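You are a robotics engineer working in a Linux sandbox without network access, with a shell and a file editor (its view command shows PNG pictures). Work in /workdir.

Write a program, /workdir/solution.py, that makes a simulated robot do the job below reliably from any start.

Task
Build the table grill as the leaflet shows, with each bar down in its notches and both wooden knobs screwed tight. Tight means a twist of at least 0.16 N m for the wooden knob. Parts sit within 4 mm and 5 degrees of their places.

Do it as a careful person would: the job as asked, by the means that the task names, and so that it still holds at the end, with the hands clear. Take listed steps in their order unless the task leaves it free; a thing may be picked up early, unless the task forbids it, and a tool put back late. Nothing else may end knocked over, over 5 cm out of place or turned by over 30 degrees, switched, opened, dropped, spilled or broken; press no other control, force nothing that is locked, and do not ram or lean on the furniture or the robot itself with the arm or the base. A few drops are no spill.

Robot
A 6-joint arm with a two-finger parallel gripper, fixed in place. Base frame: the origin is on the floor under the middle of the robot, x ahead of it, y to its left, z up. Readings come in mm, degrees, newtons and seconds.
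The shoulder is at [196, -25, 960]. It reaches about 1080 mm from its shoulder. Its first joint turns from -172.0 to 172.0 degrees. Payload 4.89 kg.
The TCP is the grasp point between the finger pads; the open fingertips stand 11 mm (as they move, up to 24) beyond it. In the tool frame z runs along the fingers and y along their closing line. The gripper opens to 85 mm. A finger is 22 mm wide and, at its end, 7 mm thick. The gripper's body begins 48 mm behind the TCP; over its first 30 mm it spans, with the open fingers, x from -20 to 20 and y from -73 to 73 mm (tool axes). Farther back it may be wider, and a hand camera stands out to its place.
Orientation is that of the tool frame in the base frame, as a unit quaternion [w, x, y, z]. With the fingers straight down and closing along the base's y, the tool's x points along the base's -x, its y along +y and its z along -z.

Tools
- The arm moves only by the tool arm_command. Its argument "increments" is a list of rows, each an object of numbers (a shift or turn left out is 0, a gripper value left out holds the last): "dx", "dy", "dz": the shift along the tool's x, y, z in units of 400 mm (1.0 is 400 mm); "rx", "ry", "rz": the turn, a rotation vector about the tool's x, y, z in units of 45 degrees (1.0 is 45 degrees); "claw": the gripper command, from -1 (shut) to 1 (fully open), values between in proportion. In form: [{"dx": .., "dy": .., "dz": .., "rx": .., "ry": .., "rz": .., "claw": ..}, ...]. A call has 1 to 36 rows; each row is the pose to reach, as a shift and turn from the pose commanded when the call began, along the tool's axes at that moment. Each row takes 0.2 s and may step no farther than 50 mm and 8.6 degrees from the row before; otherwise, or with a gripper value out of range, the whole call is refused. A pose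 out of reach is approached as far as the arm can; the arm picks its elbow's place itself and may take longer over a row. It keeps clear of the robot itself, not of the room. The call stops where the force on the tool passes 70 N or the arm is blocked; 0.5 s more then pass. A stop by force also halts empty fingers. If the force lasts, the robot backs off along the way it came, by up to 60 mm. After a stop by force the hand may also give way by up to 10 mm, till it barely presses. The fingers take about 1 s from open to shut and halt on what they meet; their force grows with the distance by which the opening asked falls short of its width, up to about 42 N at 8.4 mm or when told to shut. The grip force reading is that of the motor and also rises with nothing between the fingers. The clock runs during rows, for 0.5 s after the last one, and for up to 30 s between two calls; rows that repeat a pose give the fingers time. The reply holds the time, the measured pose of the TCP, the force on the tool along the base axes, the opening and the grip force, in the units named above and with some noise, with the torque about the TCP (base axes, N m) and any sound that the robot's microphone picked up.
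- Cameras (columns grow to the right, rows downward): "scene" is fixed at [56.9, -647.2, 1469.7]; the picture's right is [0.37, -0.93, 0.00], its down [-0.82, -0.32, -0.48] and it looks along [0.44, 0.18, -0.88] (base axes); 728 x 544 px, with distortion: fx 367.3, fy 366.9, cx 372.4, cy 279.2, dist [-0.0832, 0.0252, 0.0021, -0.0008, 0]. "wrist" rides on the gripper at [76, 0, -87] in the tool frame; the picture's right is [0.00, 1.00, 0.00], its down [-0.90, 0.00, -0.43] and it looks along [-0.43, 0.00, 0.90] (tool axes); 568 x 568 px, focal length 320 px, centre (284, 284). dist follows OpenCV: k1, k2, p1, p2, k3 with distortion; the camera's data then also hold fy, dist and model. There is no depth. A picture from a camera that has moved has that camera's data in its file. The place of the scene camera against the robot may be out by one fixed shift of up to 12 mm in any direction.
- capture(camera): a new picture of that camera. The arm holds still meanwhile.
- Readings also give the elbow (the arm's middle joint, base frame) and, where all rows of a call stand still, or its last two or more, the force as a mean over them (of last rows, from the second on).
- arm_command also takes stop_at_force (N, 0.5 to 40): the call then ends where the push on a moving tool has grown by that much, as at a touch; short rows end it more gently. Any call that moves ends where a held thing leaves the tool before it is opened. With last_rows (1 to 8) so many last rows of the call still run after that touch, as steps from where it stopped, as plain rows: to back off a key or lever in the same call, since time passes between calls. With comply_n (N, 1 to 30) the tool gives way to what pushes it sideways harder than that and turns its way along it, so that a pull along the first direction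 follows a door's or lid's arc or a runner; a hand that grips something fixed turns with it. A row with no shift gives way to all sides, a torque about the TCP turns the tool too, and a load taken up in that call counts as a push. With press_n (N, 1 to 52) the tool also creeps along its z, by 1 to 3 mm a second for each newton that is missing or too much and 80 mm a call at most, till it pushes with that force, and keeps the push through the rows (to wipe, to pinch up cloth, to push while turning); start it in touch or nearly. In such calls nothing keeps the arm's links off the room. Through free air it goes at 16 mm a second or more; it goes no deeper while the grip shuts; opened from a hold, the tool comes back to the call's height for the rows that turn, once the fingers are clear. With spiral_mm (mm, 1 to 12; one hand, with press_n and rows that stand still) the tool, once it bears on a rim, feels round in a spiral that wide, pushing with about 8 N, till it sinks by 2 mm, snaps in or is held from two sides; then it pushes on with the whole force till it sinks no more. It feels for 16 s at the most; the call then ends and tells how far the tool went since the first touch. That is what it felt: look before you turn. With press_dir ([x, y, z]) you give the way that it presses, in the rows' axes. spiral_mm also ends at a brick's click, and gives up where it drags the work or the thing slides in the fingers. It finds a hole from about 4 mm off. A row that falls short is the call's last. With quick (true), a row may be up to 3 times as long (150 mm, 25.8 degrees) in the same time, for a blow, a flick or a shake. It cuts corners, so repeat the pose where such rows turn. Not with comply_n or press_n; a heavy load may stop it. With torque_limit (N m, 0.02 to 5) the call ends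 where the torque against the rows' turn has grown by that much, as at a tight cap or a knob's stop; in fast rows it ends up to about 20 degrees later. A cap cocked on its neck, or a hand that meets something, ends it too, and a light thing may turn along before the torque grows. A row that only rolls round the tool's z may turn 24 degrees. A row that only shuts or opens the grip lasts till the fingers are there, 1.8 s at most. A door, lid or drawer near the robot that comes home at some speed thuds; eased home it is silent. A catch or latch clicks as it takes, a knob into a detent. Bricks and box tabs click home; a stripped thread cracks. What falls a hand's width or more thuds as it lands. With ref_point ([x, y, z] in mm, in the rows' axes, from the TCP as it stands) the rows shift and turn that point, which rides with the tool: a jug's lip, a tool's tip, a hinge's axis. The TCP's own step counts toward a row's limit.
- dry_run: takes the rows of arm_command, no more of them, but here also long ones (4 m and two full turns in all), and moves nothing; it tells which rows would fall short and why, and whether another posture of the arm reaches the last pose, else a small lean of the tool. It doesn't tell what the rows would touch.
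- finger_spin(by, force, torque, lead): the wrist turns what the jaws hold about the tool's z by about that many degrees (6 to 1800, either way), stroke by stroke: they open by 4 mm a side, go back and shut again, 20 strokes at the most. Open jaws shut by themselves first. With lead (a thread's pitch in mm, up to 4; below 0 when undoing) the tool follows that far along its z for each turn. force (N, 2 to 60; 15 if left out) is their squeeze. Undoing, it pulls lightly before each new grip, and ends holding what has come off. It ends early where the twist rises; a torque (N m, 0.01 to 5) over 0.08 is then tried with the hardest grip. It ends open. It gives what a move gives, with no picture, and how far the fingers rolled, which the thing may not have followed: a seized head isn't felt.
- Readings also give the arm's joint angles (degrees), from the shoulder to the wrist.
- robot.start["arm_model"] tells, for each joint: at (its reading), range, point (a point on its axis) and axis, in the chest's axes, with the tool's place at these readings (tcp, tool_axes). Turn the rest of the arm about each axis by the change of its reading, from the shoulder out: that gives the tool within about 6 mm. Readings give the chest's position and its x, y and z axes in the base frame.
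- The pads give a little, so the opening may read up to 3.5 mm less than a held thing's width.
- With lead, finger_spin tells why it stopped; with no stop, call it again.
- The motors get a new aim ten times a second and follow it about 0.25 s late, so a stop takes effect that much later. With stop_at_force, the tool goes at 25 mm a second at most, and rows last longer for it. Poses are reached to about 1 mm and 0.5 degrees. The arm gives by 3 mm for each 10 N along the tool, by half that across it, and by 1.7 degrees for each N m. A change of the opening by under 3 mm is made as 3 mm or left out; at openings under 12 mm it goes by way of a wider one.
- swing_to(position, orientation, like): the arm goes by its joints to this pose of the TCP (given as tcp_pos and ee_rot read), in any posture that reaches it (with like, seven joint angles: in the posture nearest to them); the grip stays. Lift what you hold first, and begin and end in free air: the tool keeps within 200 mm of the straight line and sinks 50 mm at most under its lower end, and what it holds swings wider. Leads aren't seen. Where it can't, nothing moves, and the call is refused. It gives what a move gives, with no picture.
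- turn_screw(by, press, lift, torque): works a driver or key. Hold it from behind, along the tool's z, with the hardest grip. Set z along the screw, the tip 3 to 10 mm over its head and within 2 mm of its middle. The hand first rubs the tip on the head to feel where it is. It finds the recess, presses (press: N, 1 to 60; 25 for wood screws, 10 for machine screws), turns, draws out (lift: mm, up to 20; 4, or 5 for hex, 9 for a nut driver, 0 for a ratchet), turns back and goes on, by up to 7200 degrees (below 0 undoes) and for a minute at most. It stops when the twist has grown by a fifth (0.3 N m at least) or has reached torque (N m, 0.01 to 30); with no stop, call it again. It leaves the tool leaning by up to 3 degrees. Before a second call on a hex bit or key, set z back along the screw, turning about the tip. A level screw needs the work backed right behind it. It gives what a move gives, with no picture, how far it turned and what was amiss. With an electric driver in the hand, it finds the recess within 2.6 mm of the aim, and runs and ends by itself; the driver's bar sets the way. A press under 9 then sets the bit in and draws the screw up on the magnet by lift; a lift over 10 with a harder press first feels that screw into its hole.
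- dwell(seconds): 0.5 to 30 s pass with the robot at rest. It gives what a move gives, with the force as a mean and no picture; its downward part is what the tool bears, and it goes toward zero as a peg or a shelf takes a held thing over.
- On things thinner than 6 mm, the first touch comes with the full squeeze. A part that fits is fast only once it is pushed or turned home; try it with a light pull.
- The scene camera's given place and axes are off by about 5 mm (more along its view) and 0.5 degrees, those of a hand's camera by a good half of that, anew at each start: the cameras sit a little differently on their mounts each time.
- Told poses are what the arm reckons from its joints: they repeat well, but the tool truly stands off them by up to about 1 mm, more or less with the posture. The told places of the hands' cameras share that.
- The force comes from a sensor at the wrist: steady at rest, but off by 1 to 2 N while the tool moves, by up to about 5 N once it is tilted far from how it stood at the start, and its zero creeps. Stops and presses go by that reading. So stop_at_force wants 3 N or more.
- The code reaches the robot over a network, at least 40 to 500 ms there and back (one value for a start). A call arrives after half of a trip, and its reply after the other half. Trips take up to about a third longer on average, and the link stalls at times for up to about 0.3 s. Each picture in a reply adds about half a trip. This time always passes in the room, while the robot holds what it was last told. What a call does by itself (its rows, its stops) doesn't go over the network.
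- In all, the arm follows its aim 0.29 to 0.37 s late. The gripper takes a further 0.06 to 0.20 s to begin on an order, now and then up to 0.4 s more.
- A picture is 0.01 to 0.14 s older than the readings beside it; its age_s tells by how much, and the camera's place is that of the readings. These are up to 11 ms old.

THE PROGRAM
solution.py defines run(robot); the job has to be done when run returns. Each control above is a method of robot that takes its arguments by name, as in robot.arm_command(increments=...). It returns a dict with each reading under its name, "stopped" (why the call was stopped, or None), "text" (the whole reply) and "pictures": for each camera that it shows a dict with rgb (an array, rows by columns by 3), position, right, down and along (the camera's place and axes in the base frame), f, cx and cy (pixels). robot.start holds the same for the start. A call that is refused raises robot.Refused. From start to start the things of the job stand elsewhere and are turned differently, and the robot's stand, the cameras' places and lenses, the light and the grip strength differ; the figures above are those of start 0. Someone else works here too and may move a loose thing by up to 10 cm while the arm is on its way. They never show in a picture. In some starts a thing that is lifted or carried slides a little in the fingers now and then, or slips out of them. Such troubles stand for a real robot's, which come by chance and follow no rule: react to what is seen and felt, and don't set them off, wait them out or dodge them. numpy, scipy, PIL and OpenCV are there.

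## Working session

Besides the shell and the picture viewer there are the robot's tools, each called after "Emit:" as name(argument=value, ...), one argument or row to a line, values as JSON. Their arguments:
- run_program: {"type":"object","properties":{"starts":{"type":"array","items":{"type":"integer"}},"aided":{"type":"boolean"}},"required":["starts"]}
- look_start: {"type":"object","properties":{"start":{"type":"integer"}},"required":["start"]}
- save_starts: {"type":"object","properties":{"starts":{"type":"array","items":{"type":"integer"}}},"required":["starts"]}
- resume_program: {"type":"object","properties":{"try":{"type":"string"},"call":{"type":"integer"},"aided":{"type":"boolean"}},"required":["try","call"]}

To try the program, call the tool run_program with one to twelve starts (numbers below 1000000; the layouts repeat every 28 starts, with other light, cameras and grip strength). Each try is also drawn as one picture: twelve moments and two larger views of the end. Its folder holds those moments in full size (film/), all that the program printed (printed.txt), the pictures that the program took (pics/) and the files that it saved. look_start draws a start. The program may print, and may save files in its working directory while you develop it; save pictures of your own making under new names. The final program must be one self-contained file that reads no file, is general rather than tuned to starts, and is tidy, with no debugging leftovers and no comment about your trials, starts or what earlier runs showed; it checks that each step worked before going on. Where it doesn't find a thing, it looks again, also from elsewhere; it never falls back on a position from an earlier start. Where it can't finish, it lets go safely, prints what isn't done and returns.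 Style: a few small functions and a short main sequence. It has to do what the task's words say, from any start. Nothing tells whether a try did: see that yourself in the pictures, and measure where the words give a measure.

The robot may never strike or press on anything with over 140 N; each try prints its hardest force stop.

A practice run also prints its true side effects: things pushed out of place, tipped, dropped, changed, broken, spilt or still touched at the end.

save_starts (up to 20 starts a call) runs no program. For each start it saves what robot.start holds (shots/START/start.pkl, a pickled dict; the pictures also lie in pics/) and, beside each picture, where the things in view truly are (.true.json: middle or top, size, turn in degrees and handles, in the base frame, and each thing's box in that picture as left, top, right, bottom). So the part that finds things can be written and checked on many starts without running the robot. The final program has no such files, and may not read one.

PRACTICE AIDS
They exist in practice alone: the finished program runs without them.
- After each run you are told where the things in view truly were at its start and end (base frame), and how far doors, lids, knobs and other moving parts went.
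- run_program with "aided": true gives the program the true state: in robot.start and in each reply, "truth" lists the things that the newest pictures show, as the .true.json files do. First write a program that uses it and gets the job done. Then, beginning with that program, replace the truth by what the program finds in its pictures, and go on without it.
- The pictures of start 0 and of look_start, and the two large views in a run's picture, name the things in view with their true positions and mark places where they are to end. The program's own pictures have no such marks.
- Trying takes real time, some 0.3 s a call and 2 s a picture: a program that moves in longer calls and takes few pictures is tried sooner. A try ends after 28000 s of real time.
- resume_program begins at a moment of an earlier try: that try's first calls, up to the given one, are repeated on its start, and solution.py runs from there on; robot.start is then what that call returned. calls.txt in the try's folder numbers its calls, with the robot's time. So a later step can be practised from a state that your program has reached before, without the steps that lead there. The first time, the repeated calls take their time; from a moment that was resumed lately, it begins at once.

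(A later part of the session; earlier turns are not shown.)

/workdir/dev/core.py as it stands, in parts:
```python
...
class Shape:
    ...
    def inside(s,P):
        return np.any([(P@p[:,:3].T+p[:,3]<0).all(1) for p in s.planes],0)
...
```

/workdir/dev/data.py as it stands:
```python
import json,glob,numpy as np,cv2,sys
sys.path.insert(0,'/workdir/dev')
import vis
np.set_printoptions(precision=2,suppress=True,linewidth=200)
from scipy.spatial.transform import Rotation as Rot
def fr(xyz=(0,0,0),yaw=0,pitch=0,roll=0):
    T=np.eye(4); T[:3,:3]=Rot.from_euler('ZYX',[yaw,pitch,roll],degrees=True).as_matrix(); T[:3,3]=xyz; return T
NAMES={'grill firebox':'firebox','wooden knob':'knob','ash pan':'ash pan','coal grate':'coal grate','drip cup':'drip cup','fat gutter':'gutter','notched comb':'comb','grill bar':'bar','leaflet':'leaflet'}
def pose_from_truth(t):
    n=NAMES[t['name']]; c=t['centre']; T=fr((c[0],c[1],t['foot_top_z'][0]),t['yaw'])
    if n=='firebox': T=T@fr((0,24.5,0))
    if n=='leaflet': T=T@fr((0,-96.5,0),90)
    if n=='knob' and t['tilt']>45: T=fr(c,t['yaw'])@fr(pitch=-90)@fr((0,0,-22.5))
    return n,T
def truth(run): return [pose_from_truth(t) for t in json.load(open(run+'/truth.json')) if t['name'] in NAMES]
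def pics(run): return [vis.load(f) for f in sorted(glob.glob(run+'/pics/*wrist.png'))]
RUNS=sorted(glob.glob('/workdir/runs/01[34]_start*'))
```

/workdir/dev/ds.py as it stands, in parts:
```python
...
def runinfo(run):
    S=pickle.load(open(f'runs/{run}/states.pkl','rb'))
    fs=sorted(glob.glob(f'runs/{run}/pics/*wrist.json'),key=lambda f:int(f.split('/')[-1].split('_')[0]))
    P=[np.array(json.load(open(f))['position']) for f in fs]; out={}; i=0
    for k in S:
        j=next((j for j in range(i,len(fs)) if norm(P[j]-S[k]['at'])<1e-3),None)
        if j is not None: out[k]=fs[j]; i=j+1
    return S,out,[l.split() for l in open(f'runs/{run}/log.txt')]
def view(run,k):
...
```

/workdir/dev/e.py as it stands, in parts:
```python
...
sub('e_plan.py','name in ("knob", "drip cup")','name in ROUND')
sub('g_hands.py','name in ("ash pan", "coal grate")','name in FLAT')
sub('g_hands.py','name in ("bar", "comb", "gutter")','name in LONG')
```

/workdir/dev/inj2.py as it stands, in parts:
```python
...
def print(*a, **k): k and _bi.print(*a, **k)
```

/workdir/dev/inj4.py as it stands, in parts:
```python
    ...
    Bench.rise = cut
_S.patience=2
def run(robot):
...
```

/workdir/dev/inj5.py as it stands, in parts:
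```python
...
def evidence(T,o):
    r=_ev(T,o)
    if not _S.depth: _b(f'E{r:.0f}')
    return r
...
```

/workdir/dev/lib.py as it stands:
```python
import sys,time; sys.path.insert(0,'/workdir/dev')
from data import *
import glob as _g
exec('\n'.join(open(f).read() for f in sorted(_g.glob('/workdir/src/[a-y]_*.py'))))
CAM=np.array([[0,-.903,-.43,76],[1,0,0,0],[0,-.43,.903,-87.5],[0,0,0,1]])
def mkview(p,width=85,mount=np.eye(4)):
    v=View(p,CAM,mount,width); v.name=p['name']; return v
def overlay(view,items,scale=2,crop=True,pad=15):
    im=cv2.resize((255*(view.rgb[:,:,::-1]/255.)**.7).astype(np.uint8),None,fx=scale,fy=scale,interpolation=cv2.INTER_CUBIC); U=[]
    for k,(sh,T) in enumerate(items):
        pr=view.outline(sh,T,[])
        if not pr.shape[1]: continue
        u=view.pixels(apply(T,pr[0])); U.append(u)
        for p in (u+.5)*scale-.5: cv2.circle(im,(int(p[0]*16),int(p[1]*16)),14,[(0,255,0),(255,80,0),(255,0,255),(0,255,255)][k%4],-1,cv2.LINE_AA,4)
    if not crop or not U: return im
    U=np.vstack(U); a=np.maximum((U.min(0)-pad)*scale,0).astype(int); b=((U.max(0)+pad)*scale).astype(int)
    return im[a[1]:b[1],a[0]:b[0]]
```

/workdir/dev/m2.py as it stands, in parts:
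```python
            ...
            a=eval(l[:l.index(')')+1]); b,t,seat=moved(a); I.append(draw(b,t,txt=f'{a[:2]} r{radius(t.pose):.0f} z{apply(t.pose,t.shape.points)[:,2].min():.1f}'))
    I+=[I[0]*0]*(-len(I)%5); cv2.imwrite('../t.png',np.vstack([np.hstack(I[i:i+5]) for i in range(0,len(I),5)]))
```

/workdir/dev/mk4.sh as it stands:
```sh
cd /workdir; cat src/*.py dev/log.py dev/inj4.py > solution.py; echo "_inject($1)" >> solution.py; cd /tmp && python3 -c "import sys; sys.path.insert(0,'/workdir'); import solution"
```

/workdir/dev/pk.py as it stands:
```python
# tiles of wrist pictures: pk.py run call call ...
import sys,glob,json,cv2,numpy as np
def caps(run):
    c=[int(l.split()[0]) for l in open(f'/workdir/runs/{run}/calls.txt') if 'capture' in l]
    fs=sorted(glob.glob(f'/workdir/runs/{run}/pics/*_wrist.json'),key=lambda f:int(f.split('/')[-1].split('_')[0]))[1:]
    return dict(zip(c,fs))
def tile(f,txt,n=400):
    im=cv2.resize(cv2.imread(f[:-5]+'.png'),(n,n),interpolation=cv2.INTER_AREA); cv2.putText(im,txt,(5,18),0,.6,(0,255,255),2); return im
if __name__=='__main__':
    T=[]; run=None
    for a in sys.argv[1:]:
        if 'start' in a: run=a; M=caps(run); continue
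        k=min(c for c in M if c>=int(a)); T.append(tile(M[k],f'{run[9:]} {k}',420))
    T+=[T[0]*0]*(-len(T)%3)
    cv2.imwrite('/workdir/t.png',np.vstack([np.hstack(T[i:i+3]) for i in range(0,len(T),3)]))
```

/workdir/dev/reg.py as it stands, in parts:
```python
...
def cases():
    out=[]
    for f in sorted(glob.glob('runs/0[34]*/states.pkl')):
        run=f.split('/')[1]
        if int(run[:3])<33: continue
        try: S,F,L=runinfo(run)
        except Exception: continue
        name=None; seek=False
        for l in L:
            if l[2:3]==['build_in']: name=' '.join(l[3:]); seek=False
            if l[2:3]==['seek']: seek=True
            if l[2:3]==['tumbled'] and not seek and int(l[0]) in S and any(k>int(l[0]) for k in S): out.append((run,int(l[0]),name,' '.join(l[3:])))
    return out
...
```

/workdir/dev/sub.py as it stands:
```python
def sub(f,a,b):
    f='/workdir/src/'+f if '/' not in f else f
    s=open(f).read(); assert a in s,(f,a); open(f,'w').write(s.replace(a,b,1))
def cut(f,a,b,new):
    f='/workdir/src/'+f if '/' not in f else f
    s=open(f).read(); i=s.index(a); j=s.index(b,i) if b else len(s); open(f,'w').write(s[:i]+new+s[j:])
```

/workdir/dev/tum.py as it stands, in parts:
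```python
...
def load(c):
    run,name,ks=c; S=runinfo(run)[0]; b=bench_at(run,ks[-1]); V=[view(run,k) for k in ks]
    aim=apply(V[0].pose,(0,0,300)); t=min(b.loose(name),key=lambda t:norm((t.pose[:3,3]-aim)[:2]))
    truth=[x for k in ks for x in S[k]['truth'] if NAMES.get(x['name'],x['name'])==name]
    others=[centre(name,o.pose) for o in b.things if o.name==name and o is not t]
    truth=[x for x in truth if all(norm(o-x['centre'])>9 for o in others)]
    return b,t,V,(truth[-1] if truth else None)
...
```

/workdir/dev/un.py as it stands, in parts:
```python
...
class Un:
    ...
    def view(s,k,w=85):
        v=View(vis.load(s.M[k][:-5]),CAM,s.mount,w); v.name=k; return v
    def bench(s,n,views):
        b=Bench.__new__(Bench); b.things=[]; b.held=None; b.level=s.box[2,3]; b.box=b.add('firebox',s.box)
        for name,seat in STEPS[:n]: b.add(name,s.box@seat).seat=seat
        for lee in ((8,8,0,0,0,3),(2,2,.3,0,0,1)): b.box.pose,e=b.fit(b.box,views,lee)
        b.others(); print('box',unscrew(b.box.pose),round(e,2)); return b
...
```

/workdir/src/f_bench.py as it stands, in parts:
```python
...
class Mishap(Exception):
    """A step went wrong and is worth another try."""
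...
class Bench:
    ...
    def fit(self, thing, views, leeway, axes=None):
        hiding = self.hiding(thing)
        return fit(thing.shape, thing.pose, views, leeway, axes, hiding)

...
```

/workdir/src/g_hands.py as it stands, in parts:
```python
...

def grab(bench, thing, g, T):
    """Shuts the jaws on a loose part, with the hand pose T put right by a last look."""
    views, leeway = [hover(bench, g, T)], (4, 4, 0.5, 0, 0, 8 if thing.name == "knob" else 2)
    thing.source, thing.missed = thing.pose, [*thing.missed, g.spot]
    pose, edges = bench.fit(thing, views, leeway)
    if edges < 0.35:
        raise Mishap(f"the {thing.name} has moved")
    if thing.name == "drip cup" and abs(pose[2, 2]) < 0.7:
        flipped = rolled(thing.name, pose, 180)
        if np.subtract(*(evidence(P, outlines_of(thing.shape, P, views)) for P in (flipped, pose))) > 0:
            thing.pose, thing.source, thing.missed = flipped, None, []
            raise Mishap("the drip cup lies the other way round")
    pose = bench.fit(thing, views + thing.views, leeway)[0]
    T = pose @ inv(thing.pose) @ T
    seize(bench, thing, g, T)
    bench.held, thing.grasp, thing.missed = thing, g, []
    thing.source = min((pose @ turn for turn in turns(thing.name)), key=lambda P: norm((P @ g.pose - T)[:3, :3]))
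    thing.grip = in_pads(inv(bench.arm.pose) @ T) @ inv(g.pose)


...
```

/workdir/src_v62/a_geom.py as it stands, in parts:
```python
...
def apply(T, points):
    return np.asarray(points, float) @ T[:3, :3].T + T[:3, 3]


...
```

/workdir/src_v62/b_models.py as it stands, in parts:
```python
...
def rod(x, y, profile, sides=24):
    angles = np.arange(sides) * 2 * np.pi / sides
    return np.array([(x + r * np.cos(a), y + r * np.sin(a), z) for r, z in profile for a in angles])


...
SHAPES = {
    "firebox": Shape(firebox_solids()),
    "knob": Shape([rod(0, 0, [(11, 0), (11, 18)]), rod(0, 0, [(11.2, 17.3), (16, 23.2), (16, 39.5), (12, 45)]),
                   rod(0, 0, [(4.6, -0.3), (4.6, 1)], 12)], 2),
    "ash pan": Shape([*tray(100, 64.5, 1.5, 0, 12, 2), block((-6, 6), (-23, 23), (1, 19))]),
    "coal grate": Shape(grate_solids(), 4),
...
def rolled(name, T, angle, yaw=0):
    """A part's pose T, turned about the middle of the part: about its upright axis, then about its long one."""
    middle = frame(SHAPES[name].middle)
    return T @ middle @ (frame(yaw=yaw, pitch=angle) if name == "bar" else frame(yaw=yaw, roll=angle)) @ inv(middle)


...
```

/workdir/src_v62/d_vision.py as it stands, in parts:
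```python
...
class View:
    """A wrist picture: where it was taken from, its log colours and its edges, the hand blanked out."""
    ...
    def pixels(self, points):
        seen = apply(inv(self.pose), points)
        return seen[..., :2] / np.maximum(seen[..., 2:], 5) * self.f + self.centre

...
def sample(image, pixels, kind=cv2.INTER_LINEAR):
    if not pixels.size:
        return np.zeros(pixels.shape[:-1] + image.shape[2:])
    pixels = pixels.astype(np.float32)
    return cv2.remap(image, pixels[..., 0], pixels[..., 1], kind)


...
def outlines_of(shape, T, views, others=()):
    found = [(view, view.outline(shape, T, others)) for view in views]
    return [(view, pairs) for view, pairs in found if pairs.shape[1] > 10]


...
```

Emit:
run_program(
  starts=[19,6,13,10],
  aided=true,
)

```text
start 19: the program ran to its end; ended at 1544 s after 371 calls; force stops 0; side effects: none; picture: runs/067_start19/film.png
truly, at the start (base frame, mm): grill firebox middle [780.0, 109.0, 793.0], turned -87.0 degrees; ash pan middle [633.0, 548.0, 759.0], turned 86.0 degrees; coal grate middle [876.0, 435.0, 760.0], turned -153.0 degrees; notched comb middle [577.0, 107.0, 781.0], turned -84.0 degrees; notched comb middle [614.0, 112.0, 781.0], turned -84.0 degrees; grill bar middle [824.0, -130.0, 791.0], turned -88.0 degrees; grill bar middle [826.0, -168.0, 791.0], turned -88.0 degrees; grill bar middle [827.0, -206.0, 791.0], turned -88.0 degrees; grill bar middle [828.0, -244.0, 791.0], turned -88.0 degrees; grill bar middle [829.0, -282.0, 791.0], turned -88.0 degrees; grill bar middle [831.0, -320.0, 791.0], turned -88.0 degrees; drip cup middle [670.0, -346.0, 765.0], turned -159.0 degrees; fat gutter middle [606.0, -283.0, 759.0], turned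 86.0 degrees; wooden knob middle [596.0, -79.0, 766.0], turned -156.0 degrees; wooden knob middle [834.0, -446.0, 766.0], turned 132.0 degrees; comb stand middle [595.0, 110.0, 758.0], turned -84.0 degrees
truly, at the end (base frame, mm): grill firebox middle [779.0, 111.0, 793.0], turned -87.0 degrees; ash pan middle [804.0, 112.0, 791.0], turned 93.0 degrees; coal grate middle [804.0, 113.0, 813.0], turned 93.0 degrees; notched comb middle [854.0, 114.0, 839.0], turned -87.0 degrees; notched comb middle [753.0, 109.0, 834.0], turned 93.0 degrees; grill bar middle [824.0, -130.0, 791.0], turned -88.0 degrees; grill bar middle [826.0, -168.0, 791.0], turned -88.0 degrees; grill bar middle [827.0, -206.0, 791.0], turned -88.0 degrees; grill bar middle [829.0, -244.0, 791.0], turned -88.0 degrees; grill bar middle [829.0, -282.0, 791.0], turned -88.0 degrees; grill bar middle [831.0, -320.0, 791.0], turned -88.0 degrees; drip cup middle [707.0, 107.0, 793.0], turned 141.0 degrees; fat gutter middle [707.0, 108.0, 827.0], turned 93.0 degrees; wooden knob middle [795.0, 270.0, 839.0], turned 134.0 degrees; wooden knob middle [812.0, -46.0, 839.0], turned -120.0 degrees; comb stand middle [595.0, 110.0, 758.0], turned -83.0 degrees
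Setback: on purpose
Setback: on purpose
The grill is built.

start 6: the program ran to its end; ended at 1582 s after 406 calls; force stops 0; side effects: none; picture: runs/067_start6/film.png
truly, at the start (base frame, mm): grill firebox middle [832.0, 201.0, 793.0], turned -79.0 degrees; ash pan middle [642.0, 584.0, 759.0], turned -65.0 degrees; coal grate middle [886.0, 563.0, 760.0], turned 16.0 degrees; notched comb middle [603.0, 231.0, 781.0], turned -100.0 degrees; notched comb middle [641.0, 224.0, 781.0], turned -100.0 degrees; grill bar middle [810.0, -35.0, 791.0], turned -90.0 degrees; grill bar middle [810.0, -73.0, 791.0], turned -90.0 degrees; grill bar middle [810.0, -111.0, 791.0], turned -90.0 degrees; grill bar middle [810.0, -149.0, 791.0], turned -90.0 degrees; grill bar middle [810.0, -187.0, 791.0], turned -90.0 degrees; grill bar middle [810.0, -225.0, 791.0], turned -90.0 degrees; drip cup middle [649.0, 7.0, 765.0], turned 149.0 degrees; fat gutter middle [590.0, -120.0, 759.0], turned -86.0 degrees; wooden knob middle [662.0, -130.0, 772.0], turned -108.0 degrees; wooden knob middle [713.0, -345.0, 766.0], turned 19.0 degrees; comb stand middle [622.0, 227.0, 758.0], turned -100.0 degrees
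truly, at the end (base frame, mm): grill firebox middle [833.0, 202.0, 793.0], turned -79.0 degrees; ash pan middle [858.0, 207.0, 791.0], turned -79.0 degrees; coal grate middle [857.0, 206.0, 813.0], turned 100.0 degrees; notched comb middle [906.0, 215.0, 839.0], turned -79.0 degrees; notched comb middle [808.0, 197.0, 834.0], turned 100.0 degrees; grill bar middle [810.0, -35.0, 791.0], turned -90.0 degrees; grill bar middle [810.0, -73.0, 791.0], turned -90.0 degrees; grill bar middle [811.0, -111.0, 791.0], turned -90.0 degrees; grill bar middle [811.0, -149.0, 791.0], turned -90.0 degrees; grill bar middle [810.0, -187.0, 791.0], turned -90.0 degrees; grill bar middle [810.0, -225.0, 791.0], turned -90.0 degrees; drip cup middle [762.0, 189.0, 793.0], turned -83.0 degrees; fat gutter middle [761.0, 189.0, 827.0], turned -79.0 degrees; wooden knob middle [886.0, 52.0, 839.0], turned -123.0 degrees; wooden knob middle [828.0, 362.0, 839.0], turned -76.0 degrees; comb stand middle [622.0, 227.0, 758.0], turned -100.0 degrees
Setback: on purpose
Setback: the knob has moved
Setback: on purpose
The grill is built.

start 13: the program ran to its end; ended at 1606 s after 401 calls; force stops 0; side effects: none; picture: runs/067_start13/film.png
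truly, at the start (base frame, mm): grill firebox middle [787.0, 74.0, 793.0], turned -100.0 degrees; ash pan middle [641.0, 425.0, 759.0], turned 82.0 degrees; coal grate middle [960.0, 416.0, 760.0], turned -97.0 degrees; notched comb middle [544.0, 107.0, 781.0], turned -105.0 degrees; notched comb middle [580.0, 97.0, 781.0], turned -105.0 degrees; grill bar middle [833.0, -179.0, 791.0], turned -94.0 degrees; grill bar middle [830.0, -217.0, 791.0], turned -94.0 degrees; grill bar middle [828.0, -255.0, 791.0], turned -94.0 degrees; grill bar middle [825.0, -293.0, 791.0], turned -94.0 degrees; grill bar middle [823.0, -330.0, 791.0], turned -94.0 degrees; grill bar middle [820.0, -368.0, 791.0], turned -94.0 degrees; drip cup middle [672.0, -182.0, 765.0], turned 74.0 degrees; fat gutter middle [525.0, -162.0, 759.0], turned -92.0 degrees; wooden knob middle [687.0, -403.0, 766.0], turned -89.0 degrees; wooden knob middle [639.0, -255.0, 766.0], turned -26.0 degrees; comb stand middle [562.0, 102.0, 758.0], turned -105.0 degrees
truly, at the end (base frame, mm): grill firebox middle [785.0, 76.0, 793.0], turned -100.0 degrees; ash pan middle [809.0, 72.0, 791.0], turned 80.0 degrees; coal grate middle [810.0, 72.0, 813.0], turned -100.0 degrees; notched comb middle [859.0, 64.0, 839.0], turned 80.0 degrees; notched comb middle [760.0, 80.0, 834.0], turned 80.0 degrees; grill bar middle [833.0, -179.0, 791.0], turned -94.0 degrees; grill bar middle [830.0, -217.0, 791.0], turned -94.0 degrees; grill bar middle [828.0, -255.0, 791.0], turned -94.0 degrees; grill bar middle [825.0, -293.0, 791.0], turned -94.0 degrees; grill bar middle [823.0, -330.0, 791.0], turned -94.0 degrees; grill bar middle [820.0, -368.0, 791.0], turned -94.0 degrees; drip cup middle [714.0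, 89.0, 793.0], turned -37.0 degrees; fat gutter middle [714.0, 89.0, 827.0], turned 80.0 degrees; wooden knob middle [782.0, -83.0, 839.0], turned -49.0 degrees; wooden knob middle [837.0, 228.0, 839.0], turned -70.0 degrees; comb stand middle [562.0, 102.0, 758.0], turned -105.0 degrees
Setback: on purpose
Setback: on purpose
The grill is built.

start 10: the program ran to its end; ended at 1689 s after 430 calls; force stops 0; side effects: none; picture: runs/067_start10/film.png
truly, at the start (base frame, mm): grill firebox middle [731.0, 100.0, 793.0], turned -90.0 degrees; ash pan middle [618.0, 436.0, 759.0], turned 122.0 degrees; coal grate middle [834.0, 425.0, 760.0], turned -76.0 degrees; notched comb middle [530.0, 166.0, 781.0], turned -83.0 degrees; notched comb middle [568.0, 170.0, 781.0], turned -83.0 degrees; grill bar middle [758.0, -126.0, 791.0], turned -92.0 degrees; grill bar middle [757.0, -164.0, 791.0], turned -92.0 degrees; grill bar middle [756.0, -202.0, 791.0], turned -92.0 degrees; grill bar middle [755.0, -240.0, 791.0], turned -92.0 degrees; grill bar middle [753.0, -278.0, 791.0], turned -92.0 degrees; grill bar middle [752.0, -316.0, 791.0], turned -92.0 degrees; drip cup middle [560.0, -19.0, 765.0], turned -170.0 degrees; fat gutter middle [553.0, -234.0, 759.0], turned 87.0 degrees; wooden knob middle [907.0, -313.0, 766.0], turned 136.0 degrees; wooden knob middle [619.0, -129.0, 766.0], turned 63.0 degrees; comb stand middle [549.0, 168.0, 758.0], turned -83.0 degrees
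truly, at the end (base frame, mm): grill firebox middle [731.0, 101.0, 793.0], turned -92.0 degrees; ash pan middle [755.0, 100.0, 791.0], turned 88.0 degrees; coal grate middle [755.0, 100.0, 813.0], turned -92.0 degrees; notched comb middle [806.0, 97.0, 839.0], turned 88.0 degrees; notched comb middle [706.0, 101.0, 834.0], turned 88.0 degrees; grill bar middle [758.0, -126.0, 791.0], turned -92.0 degrees; grill bar middle [757.0, -164.0, 791.0], turned -92.0 degrees; grill bar middle [757.0, -202.0, 791.0], turned -92.0 degrees; grill bar middle [756.0, -240.0, 791.0], turned -92.0 degrees; grill bar middle [753.0, -278.0, 791.0], turned -92.0 degrees; grill bar middle [752.0, -316.0, 791.0], turned -92.0 degrees; drip cup middle [659.0, 103.0, 793.0], turned 106.0 degrees; fat gutter middle [659.0, 102.0, 827.0], turned 88.0 degrees; wooden knob middle [750.0, -58.0, 839.0], turned -100.0 degrees; wooden knob middle [761.0, 258.0, 839.0], turned -42.0 degrees; comb stand middle [549.0, 168.0, 758.0], turned -83.0 degrees
Setback: the knob has moved
Setback: on purpose
Setback: the drip cup lies the other way round
Setback: on purpose
The grill is built.
```

```bash
cd /workdir; rm -rf src_v67; cp -r src src_v67; cat src_v67/*.py > solution.py; for d in runs/067_start*; do echo "== $d"; grep -E "cup:|comb:|SETDOWN" $d/brief.txt | sed -E 's/TUM\[[^]]*\],//g' | cut -c1-200; done
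```

```text
== runs/067_start10
34 knob: tilt90/90 DETOUR SETDOWN z16.5 
66 knob: SETDOWN z17.4 tilt90/91 H71/76(2,0,0,0,5,0) z75.1 Mz-0.29 
111 knob: DETOUR SETDOWN z15.9 
207 cup: SETDOWN z18.7 
221 cup: tilt90/90 DETOUR E44 E55 SETDOWN z19.1 
241 cup: tilt90/90 E61 E51 !!251 the drip cup lies the other way round 
251 cup: E48 E82 z29.3 
281 gutter: SETDOWN z0.1 tilt0/1 z68.1 
310 comb: TOPPLED 
324 comb: tilt90/92 DETOUR COST100 SETDOWN z54.9 
344 comb: tilt90/90 COST90 T(-1,1,12;-0) H61/67(0,0,5,0,0,0) SP[-1.0,1.4,-0.9] SITS87/76 z67.5 
370 comb: TOPPLED 
384 comb: tilt90/93 DETOUR COST100 SETDOWN z54.5 
404 comb: tilt90/90 COST90 T(-1,1,12;-0) SLID62/73(1,0,8,0,0,0) SP[1.0,-2.9,-0.8] z63.0 
== runs/067_start13
38 knob: SETDOWN z16.1 tilt90/89 z73.6 Mz-0.28 
84 knob: DETOUR SETDOWN z15.4 
175 cup: SETDOWN z18.2 
189 cup: tilt90/90 DETOUR E49 E53 SETDOWN z17.7 
209 cup: tilt90/90 E29 E33 T(-1,1,0;179) z27.6 V50/54(-2,1,-2,3,2,-3) 
248 gutter: SETDOWN z0.4 tilt0/1 z68.6 
279 comb: TOPPLED 
293 comb: tilt90/92 DETOUR COST100 SETDOWN z55.1 
313 comb: tilt90/89 COST90 T(1,1,12;-0) SLID58/66(1,0,5,0,2,0) SP[-1.4,0.2,-1.0] z60.8 
339 comb: TOPPLED 
353 comb: tilt90/91 DETOUR COST100 SETDOWN z55.0 
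373 comb: tilt90/90 COST90 T(1,0,11;-0) SLID65/81(0,0,3,0,-5,0) SP[-0.3,2.8,-0.3] SITS77/67 z68.2 
== runs/067_start19
38 knob: SETDOWN z16.0 tilt90/90 z73.8 Mz-0.27 
81 knob: DETOUR SETDOWN z16.0 
172 cup: SETDOWN z18.3 
186 cup: tilt90/90 E58 E68 z28.0 
222 gutter: SETDOWN z-0.1 tilt0/1 z68.5 
251 comb: TOPPLED 
265 comb: tilt90/92 DETOUR COST100 SETDOWN z54.7 
285 comb: tilt90/90 COST90 T(-1,0,12;1) SP[-2.0,0.0,-0.1] SITS81/71 z68.8 
311 comb: TOPPLED 
325 comb: tilt90/92 DETOUR COST100 SETDOWN z55.4 
345 comb: tilt90/91 COST90 T(-2,0,12;1) SLID61/68(-1,0,5,0,-4,0) SP[-0.4,0.6,-1.7] z65.2 
== runs/067_start6
40 knob: SETDOWN z15.0 tilt90/90 H63/69(2,0,0,0,4,0) z74.3 Mz-0.24 
175 cup: SETDOWN z19.3 
189 cup: tilt90/88 DETOUR E38 E45 SETDOWN z19.1 
209 cup: tilt90/90 E49 E52 T(-1,2,1;179) z28.1 V55/65(-2,0,8,4,-5,-4) 
248 gutter: SETDOWN z0.5 tilt0/1 z69.0 
277 comb: TOPPLED 
291 comb: tilt90/91 DETOUR COST100 SETDOWN z55.4 
311 comb: tilt90/91 COST90 T(-3,0,12;-0) SP[-0.6,1.7,-0.5] SITS74/75 T(-2,0,11;1) SP[0.9,-3.7,-2.4] SITS71/67 z66.2 
345 comb: TOPPLED 
359 comb: tilt90/89 DETOUR COST100 SETDOWN z54.9 
379 comb: tilt90/92 COST90 T(-1,0,12;-0) SP[-1.7,-1.0,-0.4] SITS62/55 z74.7 
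```

```bash
cd /workdir/dev && cat > cupv.py <<'E'
import sys,pickle,re,glob
from lib import *
from pk import caps
def samples():
    for d in sorted(glob.glob('/workdir/runs/06[67]_start*')):
        run=d.split('/')[-1]; S=pickle.load(open(d+'/states.pkl','rb')); M=caps(run); L=open(d+'/log.txt').read().split('\n')
        for l in L:
            if 'fit drip cup 1 4 ' in l and re.search(r'tilt(8[5-9]|9\d)$',l):
                k=int(l.split()[0]); st=S[k]; p=json.load(open(M[k])); p=dict(p.get('camera',p)); p['rgb']=cv2.imread(M[k][:-5]+'.png')[:,:,::-1]
                v=View(p,st['camera'],st['mount'],st['width']); T=next(t[1] for t in st['things'] if t[0]=='drip cup')
                T,e=fit(SHAPES['drip cup'],T,[v],(4,4,.5,0,0,2)); yield run,k,v,T
if __name__=='__main__':
    I=[]
    for run,k,v,T in samples():
        c=v.pixels(apply(T,(0,0,20))).astype(int); im=v.rgb[c[1]-55:c[1]+55,c[0]-55:c[0]+55,::-1].astype(np.uint8); im=cv2.resize(im,(200,200),interpolation=cv2.INTER_CUBIC)
        E=[evidence(P,outlines_of(SHAPES['drip cup'],P,[v])) for P in (rolled('drip cup',T,180),T)]
        cv2.putText(im,f'{run[1:3]}/{run[9:]} {k} {E[0]:.0f}/{E[1]:.0f}',(2,14),0,.5,(0,255,255),1); I.append(im)
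    I+=[I[0]*0]*(-len(I)%6); cv2.imwrite('../t.png',np.vstack([np.hstack(I[i:i+6]) for i in range(0,len(I),6)]))
E
python cupv.py
```

```text
(no output)
```

View /workdir/t.png

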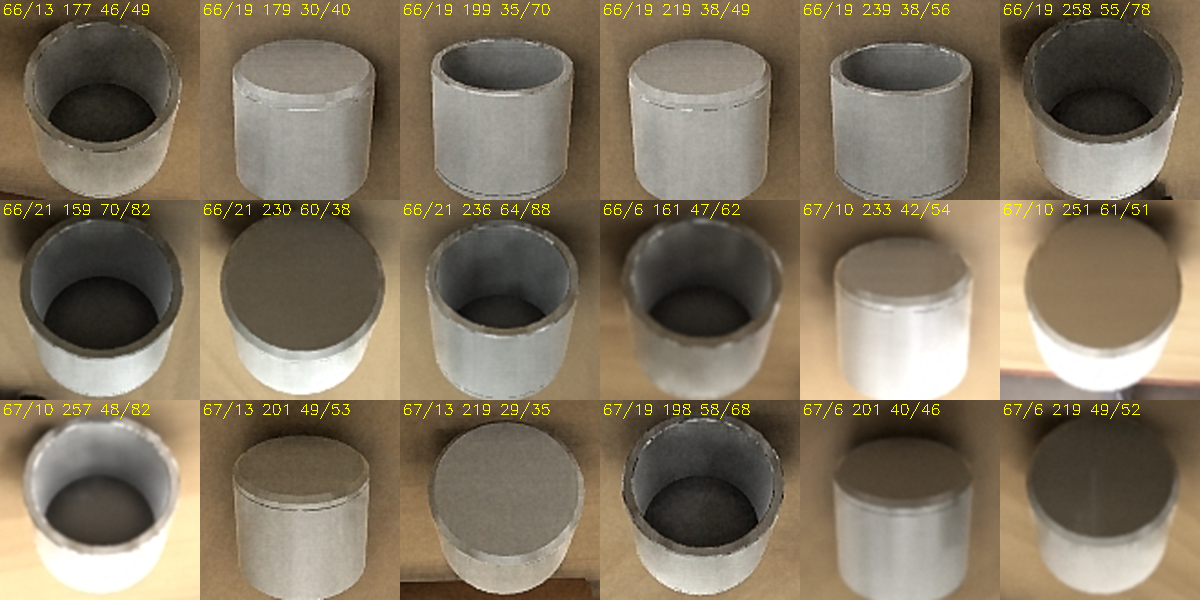

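```bash
cd /workdir/dev && cat > /tmp/c2.py <<'E'
import sys; sys.path.insert(0,'/workdir/dev')
from cupv import *
truth='MBMBMMMBMMBBMBBMBB'
R={'M':[],'B':[]}
for t,(run,k,v,T) in zip(truth,samples()):
    row=[]
    for rs in ((4,8,11),(4,8,12.5)):
        s=sample(v.logs,v.pixels(apply(T,rod(0,0,[(r,31) for r in rs])))[None])[0].mean(1); row.append(round(float(s.std()),3))
    R[t].append(row)
for t in R: print(t,*np.array(R[t]).T,sep='\n')
E
python /tmp/c2.py
```

```text
M
[0.2  0.16 0.16 0.15 0.19 0.21 0.2  0.26 0.18]
[0.23 0.18 0.19 0.16 0.22 0.21 0.23 0.29 0.2 ]
B
[0.05 0.05 0.03 0.04 0.04 0.04 0.03 0.05 0.07]
[0.05 0.05 0.03 0.05 0.05 0.05 0.04 0.06 0.07]
```

```bash
cd /workdir && python - <<'E'
import sys; sys.path.insert(0,'dev')
from sub import *
cut('g_hands.py','    if thing.name == "drip cup" and abs(pose[2, 2]) < 0.7:','    pose = bench.fit(thing, views + thing.views','''    if thing.name == "drip cup" and abs(pose[2, 2]) < 0.7 and bottom_seen(views[0], pose):
        thing.pose, thing.source, thing.missed = rolled(thing.name, pose, 180), None, []
        raise Mishap("the drip cup lies the other way round")
''')
sub('g_hands.py','def grab(','''def bottom_seen(view, T):
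    """Whether the cup shows its bottom, an even disc, where at T it would show its shaded inside."""
    disc = view.pixels(apply(T, rod(0, 0, [(4, 31), (8, 31), (12, 31)])))
    return apply(inv(T), view.pose[:3, 3])[2] > 70 and sample(view.logs, disc[None]).mean(2).std() < 0.11


def grab(''')
E
cd dev; cat > /tmp/c3.py <<'E'
import sys,os; sys.path.insert(0,'/workdir/dev')
from cupv import *
R=[]
for d in sorted(glob.glob('/workdir/runs/0[56]*_start*')):
    if not os.path.exists(d+'/states.pkl'): continue
    run=d.split('/')[-1]; S=pickle.load(open(d+'/states.pkl','rb')); M=caps(run)
    for l in open(d+'/log.txt').read().split('\n'):
        if 'fit drip cup 1 4 ' in l and re.search(r'tilt[0-3]$',l):
            k=int(l.split()[0]); st=S[k]; p=json.load(open(M[k])); p=dict(p.get('camera',p)); p['rgb']=cv2.imread(M[k][:-5]+'.png')[:,:,::-1]
            v=View(p,st['camera'],st['mount'],st['width']); T=next(t[1] for t in st['things'] if t[0]=='drip cup'); T,e=fit(SHAPES['drip cup'],T,[v],(4,4,.5,0,0,2))
            R.append(sample(v.logs,v.pixels(apply(T,rod(0,0,[(4,31),(8,31),(12,31)])))[None]).mean(2).std())
print(np.sort(R).round(2))
print([bool(bottom_seen(v,T)) for _,_,v,T in samples()])
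E
python /tmp/c3.py
```

```text
[0.1  0.1  0.1  0.1  0.1  0.11 0.11 0.11 0.11 0.11 0.11 0.12 0.12 0.12 0.12 0.12 0.12 0.13 0.13 0.13 0.13 0.13 0.14 0.14 0.14 0.14 0.16 0.17 0.19 0.19 0.21 0.22 0.25 0.28 0.29 0.29 0.29]
[False, True, False, True, False, False, False, True, False, False, True, True, False, True, True, False, True, True]
```

```bash
cd /workdir && python dev/lint.py; sed -i 's/_S.patience=2/_S.patience=1/' dev/inj4.py; sh dev/mk4.sh '{"knob":[0],"drip cup":[0],"gutter":[0],"comb":[0],"bar":[0,2,3,5]}'
```

```text
(no output)
```

Emit:
run_program(
  starts=[0,4,12,17,20,27],
  aided=true,
)

```text
start 0: the program ran to its end; ended at 1757 s after 558 calls; force stops 0; side effects: none; picture: runs/068_start0/film.png
truly, at the start (base frame, mm): grill firebox middle [802.0, -349.0, 793.0], turned -122.0 degrees; ash pan middle [959.0, -25.0, 759.0], turned -107.0 degrees; coal grate middle [1116.0, -149.0, 760.0], turned 52.0 degrees; notched comb middle [638.0, -214.0, 781.0], turned -142.0 degrees; notched comb middle [662.0, -244.0, 781.0], turned -142.0 degrees; grill bar middle [654.0, -610.0, 791.0], turned -135.0 degrees; grill bar middle [627.0, -637.0, 791.0], turned -135.0 degrees; grill bar middle [601.0, -664.0, 791.0], turned -135.0 degrees; grill bar middle [574.0, -691.0, 791.0], turned -135.0 degrees; grill bar middle [547.0, -718.0, 791.0], turned -135.0 degrees; grill bar middle [520.0, -745.0, 791.0], turned -135.0 degrees; drip cup middle [506.0, -425.0, 765.0], turned -46.0 degrees; fat gutter middle [399.0, -425.0, 759.0], turned -139.0 degrees; wooden knob middle [501.0, -311.0, 766.0], turned 128.0 degrees; wooden knob middle [417.0, -604.0, 766.0], turned -41.0 degrees
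truly, at the end (base frame, mm): grill firebox middle [801.0, -350.0, 793.0], turned -122.0 degrees; ash pan middle [821.0, -362.0, 791.0], turned -122.0 degrees; coal grate middle [822.0, -363.0, 813.0], turned 58.0 degrees; notched comb middle [864.0, -389.0, 839.0], turned 58.0 degrees; notched comb middle [780.0, -336.0, 834.0], turned 58.0 degrees; grill bar middle [872.0, -281.0, 853.0], turned -122.0 degrees; grill bar middle [852.0, -314.0, 853.0], turned -122.0 degrees; grill bar middle [832.0, -346.0, 853.0], turned -122.0 degrees; grill bar middle [812.0, -379.0, 853.0], turned -122.0 degrees; grill bar middle [792.0, -411.0, 853.0], turned -122.0 degrees; grill bar middle [771.0, -442.0, 853.0], turned -122.0 degrees; drip cup middle [740.0, -311.0, 793.0], turned -158.0 degrees; fat gutter middle [740.0, -311.0, 827.0], turned 58.0 degrees; wooden knob middle [906.0, -228.0, 839.0], turned 97.0 degrees; wooden knob middle [739.0, -497.0, 839.0], turned -131.0 degrees; comb stand middle [650.0, -229.0, 758.0], turned -142.0 degrees

start 4: the program ran to its end; ended at 1825 s after 574 calls; force stops 0; side effects: none; picture: runs/068_start4/film.png
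truly, at the start (base frame, mm): grill firebox middle [771.0, 219.0, 793.0], turned 76.0 degrees; ash pan middle [607.0, 540.0, 759.0], turned -89.0 degrees; coal grate middle [823.0, 543.0, 760.0], turned -165.0 degrees; notched comb middle [546.0, 277.0, 781.0], turned -105.0 degrees; notched comb middle [583.0, 267.0, 781.0], turned -105.0 degrees; grill bar middle [792.0, -33.0, 791.0], turned -85.0 degrees; grill bar middle [795.0, -70.0, 791.0], turned -85.0 degrees; grill bar middle [798.0, -108.0, 791.0], turned -85.0 degrees; grill bar middle [801.0, -146.0, 791.0], turned -85.0 degrees; grill bar middle [805.0, -184.0, 791.0], turned -85.0 degrees; grill bar middle [808.0, -222.0, 791.0], turned -85.0 degrees; drip cup middle [594.0, -140.0, 765.0], turned 176.0 degrees; fat gutter middle [524.0, -59.0, 759.0], turned 84.0 degrees; wooden knob middle [604.0, -38.0, 766.0], turned -138.0 degrees; wooden knob middle [599.0, -213.0, 766.0], turned 131.0 degrees; bar rack middle [800.0, -127.0, 775.0], turned -85.0 degrees
truly, at the end (base frame, mm): grill firebox middle [771.0, 218.0, 793.0], turned 76.0 degrees; ash pan middle [748.0, 225.0, 791.0], turned -104.0 degrees; coal grate middle [747.0, 224.0, 813.0], turned -104.0 degrees; notched comb middle [699.0, 237.0, 839.0], turned -104.0 degrees; notched comb middle [796.0, 212.0, 834.0], turned -104.0 degrees; grill bar middle [726.0, 132.0, 853.0], turned -104.0 degrees; grill bar middle [734.0, 169.0, 853.0], turned -104.0 degrees; grill bar middle [743.0, 206.0, 853.0], turned -104.0 degrees; grill bar middle [753.0, 243.0, 853.0], turned -104.0 degrees; grill bar middle [762.0, 280.0, 853.0], turned -104.0 degrees; grill bar middle [770.0, 317.0, 853.0], turned -104.0 degrees; drip cup middle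 [610.0, -211.0, 768.0], turned 68.0 degrees; fat gutter middle [842.0, 201.0, 827.0], turned -104.0 degrees; wooden knob middle [709.0, 71.0, 839.0], turned -125.0 degrees; wooden knob middle [786.0, 378.0, 839.0], turned -157.0 degrees; comb stand middle [565.0, 272.0, 758.0], turned -105.0 degrees

start 12: the program ran to its end; ended at 957 s after 256 calls; force stops 0; side effects: none; picture: runs/068_start12/film.png
truly, at the start (base frame, mm): grill firebox middle [715.0, 209.0, 793.0], turned -87.0 degrees; ash pan middle [603.0, 598.0, 759.0], turned 102.0 degrees; coal grate middle [864.0, 537.0, 760.0], turned 157.0 degrees; notched comb middle [522.0, 154.0, 781.0], turned -87.0 degrees; notched comb middle [560.0, 155.0, 781.0], turned -87.0 degrees; grill bar middle [840.0, -72.0, 791.0], turned -94.0 degrees; grill bar middle [837.0, -110.0, 791.0], turned -94.0 degrees; grill bar middle [834.0, -148.0, 791.0], turned -94.0 degrees; grill bar middle [831.0, -186.0, 791.0], turned -94.0 degrees; grill bar middle [829.0, -224.0, 791.0], turned -94.0 degrees; grill bar middle [826.0, -262.0, 791.0], turned -94.0 degrees; drip cup middle [863.0, 119.0, 765.0], turned 139.0 degrees; fat gutter middle [527.0, -126.0, 759.0], turned -83.0 degrees; wooden knob middle [683.0, -105.0, 766.0], turned -37.0 degrees; wooden knob middle [654.0, -226.0, 766.0], turned -126.0 degrees; comb stand middle [541.0, 154.0, 758.0], turned -87.0 degrees
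truly, at the end (base frame, mm): grill firebox middle [715.0, 209.0, 793.0], turned -87.0 degrees; ash pan middle [740.0, 211.0, 791.0], turned 93.0 degrees; coal grate middle [739.0, 210.0, 813.0], turned 93.0 degrees; notched comb middle [517.0, 153.0, 781.0], turned -87.0 degrees; notched comb middle [539.0, 153.0, 781.0], turned -87.0 degrees; grill bar middle [840.0, -72.0, 791.0], turned -94.0 degrees; grill bar middle [837.0, -110.0, 791.0], turned -94.0 degrees; grill bar middle [834.0, -148.0, 791.0], turned -94.0 degrees; grill bar middle [831.0, -186.0, 791.0], turned -94.0 degrees; grill bar middle [829.0, -224.0, 791.0], turned -94.0 degrees; grill bar middle [826.0, -262.0, 791.0], turned -94.0 degrees; drip cup middle [903.0, 82.0, 768.0], turned -133.0 degrees; fat gutter middle [643.0, 205.0, 827.0], turned 93.0 degrees; wooden knob middle [738.0, -122.0, 766.0], turned 46.0 degrees; wooden knob middle [732.0, 368.0, 839.0], turned 140.0 degrees; comb stand middle [538.0, 154.0, 758.0], turned -87.0 degrees

start 17: the program ran to its end; ended at 2093 s after 521 calls; force stops 0; side effects: grill comb1 is still touched; picture: runs/068_start17/film.png
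truly, at the start (base frame, mm): grill firebox middle [883.0, 119.0, 793.0], turned -96.0 degrees; ash pan middle [738.0, 426.0, 759.0], turned -81.0 degrees; coal grate middle [996.0, 457.0, 760.0], turned -72.0 degrees; notched comb middle [689.0, 87.0, 781.0], turned -92.0 degrees; notched comb middle [727.0, 86.0, 781.0], turned -92.0 degrees; grill bar middle [927.0, -121.0, 791.0], turned -85.0 degrees; grill bar middle [930.0, -159.0, 791.0], turned -85.0 degrees; grill bar middle [933.0, -197.0, 791.0], turned -85.0 degrees; grill bar middle [936.0, -235.0, 791.0], turned -85.0 degrees; grill bar middle [939.0, -273.0, 791.0], turned -85.0 degrees; grill bar middle [943.0, -311.0, 791.0], turned -85.0 degrees; drip cup middle [791.0, -148.0, 765.0], turned -78.0 degrees; fat gutter middle [667.0, -181.0, 759.0], turned 79.0 degrees; wooden knob middle [752.0, -239.0, 766.0], turned -160.0 degrees; wooden knob middle [739.0, -373.0, 766.0], turned 55.0 degrees; comb stand middle [708.0, 87.0, 758.0], turned -92.0 degrees
truly, at the end (base frame, mm): grill firebox middle [881.0, 114.0, 793.0], turned -86.0 degrees; ash pan middle [907.0, 117.0, 791.0], turned -86.0 degrees; coal grate middle [906.0, 115.0, 813.0], turned -86.0 degrees; notched comb middle [684.0, 88.0, 781.0], turned -92.0 degrees; notched comb middle [706.0, 87.0, 781.0], turned -92.0 degrees; grill bar middle [927.0, -121.0, 791.0], turned -85.0 degrees; grill bar middle [930.0, -159.0, 791.0], turned -85.0 degrees; grill bar middle [933.0, -197.0, 791.0], turned -85.0 degrees; grill bar middle [936.0, -235.0, 791.0], turned -85.0 degrees; grill bar middle [939.0, -273.0, 791.0], turned -85.0 degrees; grill bar middle [943.0, -311.0, 791.0], turned -85.0 degrees; drip cup middle [808.0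, 110.0, 793.0], turned -92.0 degrees; fat gutter middle [808.0, 109.0, 827.0], turned 94.0 degrees; wooden knob middle [895.0, 273.0, 839.0], turned 63.0 degrees; wooden knob middle [916.0, -42.0, 839.0], turned 150.0 degrees; comb stand middle [706.0, 87.0, 758.0], turned -92.0 degrees

start 20: the program ran to its end; ended at 1123 s after 361 calls; force stops 0; side effects: grill knob1 on the floor; picture: runs/068_start20/film.png
truly, at the start (base frame, mm): grill firebox middle [741.0, 56.0, 793.0], turned -87.0 degrees; ash pan middle [587.0, 361.0, 759.0], turned 81.0 degrees; coal grate middle [809.0, 382.0, 760.0], turned -61.0 degrees; notched comb middle [537.0, -7.0, 781.0], turned -79.0 degrees; notched comb middle [574.0, 1.0, 781.0], turned -79.0 degrees; grill bar middle [791.0, -175.0, 791.0], turned -83.0 degrees; grill bar middle [796.0, -213.0, 791.0], turned -83.0 degrees; grill bar middle [801.0, -251.0, 791.0], turned -83.0 degrees; grill bar middle [805.0, -288.0, 791.0], turned -83.0 degrees; grill bar middle [810.0, -326.0, 791.0], turned -83.0 degrees; grill bar middle [815.0, -364.0, 791.0], turned -83.0 degrees; drip cup middle [614.0, -188.0, 765.0], turned -165.0 degrees; fat gutter middle [630.0, -344.0, 759.0], turned -70.0 degrees; wooden knob middle [699.0, -503.0, 766.0], turned 90.0 degrees; wooden knob middle [553.0, -174.0, 766.0], turned 109.0 degrees; comb stand middle [556.0, -3.0, 758.0], turned -79.0 degrees
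truly, at the end (base frame, mm): grill firebox middle [740.0, 56.0, 793.0], turned -87.0 degrees; ash pan middle [765.0, 58.0, 791.0], turned 93.0 degrees; coal grate middle [765.0, 57.0, 813.0], turned -87.0 degrees; notched comb middle [497.0, -26.0, 752.0], turned -76.0 degrees; notched comb middle [715.0, 55.0, 834.0], turned -87.0 degrees; grill bar middle [791.0, -175.0, 791.0], turned -83.0 degrees; grill bar middle [796.0, -213.0, 791.0], turned -83.0 degrees; grill bar middle [801.0, -251.0, 791.0], turned -83.0 degrees; grill bar middle [805.0, -288.0, 791.0], turned -83.0 degrees; grill bar middle [810.0, -326.0, 791.0], turned -83.0 degrees; grill bar middle [815.0, -364.0, 791.0], turned -83.0 degrees; drip cup middle [664.0, -177.0, 768.0], turned -78.0 degrees; fat gutter middle [668.0, 53.0, 827.0], turned -87.0 degrees; wooden knob middle [757.0, 215.0, 839.0], turned 141.0 degrees; comb stand middle [559.0, -2.0, 758.0], turned -77.0 degrees; bar rack middle [803.0, -270.0, 775.0], turned -83.0 degrees

start 27: the program ran to its end; ended at 1871 s after 572 calls; force stops 0; side effects: grill bar2 was dropped, not set down; grill gutter was dropped, not set down; grill bar0 was dropped, not set down; picture: runs/068_start27/film.png
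truly, at the start (base frame, mm): grill firebox middle [805.0, 154.0, 793.0], turned -105.0 degrees; ash pan middle [644.0, 502.0, 759.0], turned -111.0 degrees; coal grate middle [872.0, 532.0, 760.0], turned -90.0 degrees; notched comb middle [593.0, 92.0, 781.0], turned -95.0 degrees; notched comb middle [631.0, 89.0, 781.0], turned -95.0 degrees; grill bar middle [803.0, -113.0, 791.0], turned -87.0 degrees; grill bar middle [805.0, -151.0, 791.0], turned -87.0 degrees; grill bar middle [807.0, -189.0, 791.0], turned -87.0 degrees; grill bar middle [809.0, -227.0, 791.0], turned -87.0 degrees; grill bar middle [811.0, -264.0, 791.0], turned -87.0 degrees; grill bar middle [813.0, -302.0, 791.0], turned -87.0 degrees; drip cup middle [667.0, -333.0, 765.0], turned 38.0 degrees; fat gutter middle [585.0, -216.0, 759.0], turned -87.0 degrees; wooden knob middle [820.0, -372.0, 766.0], turned -168.0 degrees; wooden knob middle [667.0, -215.0, 766.0], turned 74.0 degrees
truly, at the end (base frame, mm): grill firebox middle [805.0, 154.0, 793.0], turned -104.0 degrees; ash pan middle [830.0, 149.0, 791.0], turned -104.0 degrees; coal grate middle [829.0, 149.0, 813.0], turned -105.0 degrees; notched comb middle [877.0, 136.0, 839.0], turned -104.0 degrees; notched comb middle [781.0, 161.0, 834.0], turned 75.0 degrees; grill bar middle [853.0, 240.0, 853.0], turned -105.0 degrees; grill bar middle [842.0, 204.0, 853.0], turned -105.0 degrees; grill bar middle [834.0, 167.0, 853.0], turned -105.0 degrees; grill bar middle [824.0, 130.0, 853.0], turned -105.0 degrees; grill bar middle [814.0, 94.0, 853.0], turned -105.0 degrees; grill bar middle [805.0, 57.0, 853.0], turned -105.0 degrees; drip cup middle [735.0, 172.0, 793.0], turned 30.0 degrees; fat gutter middle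 [735.0, 172.0, 827.0], turned 75.0 degrees; wooden knob middle [790.0, -5.0, 839.0], turned -54.0 degrees; wooden knob middle [869.0, 301.0, 839.0], turned -165.0 degrees; comb stand middle [612.0, 90.0, 758.0], turned -95.0 degrees
```

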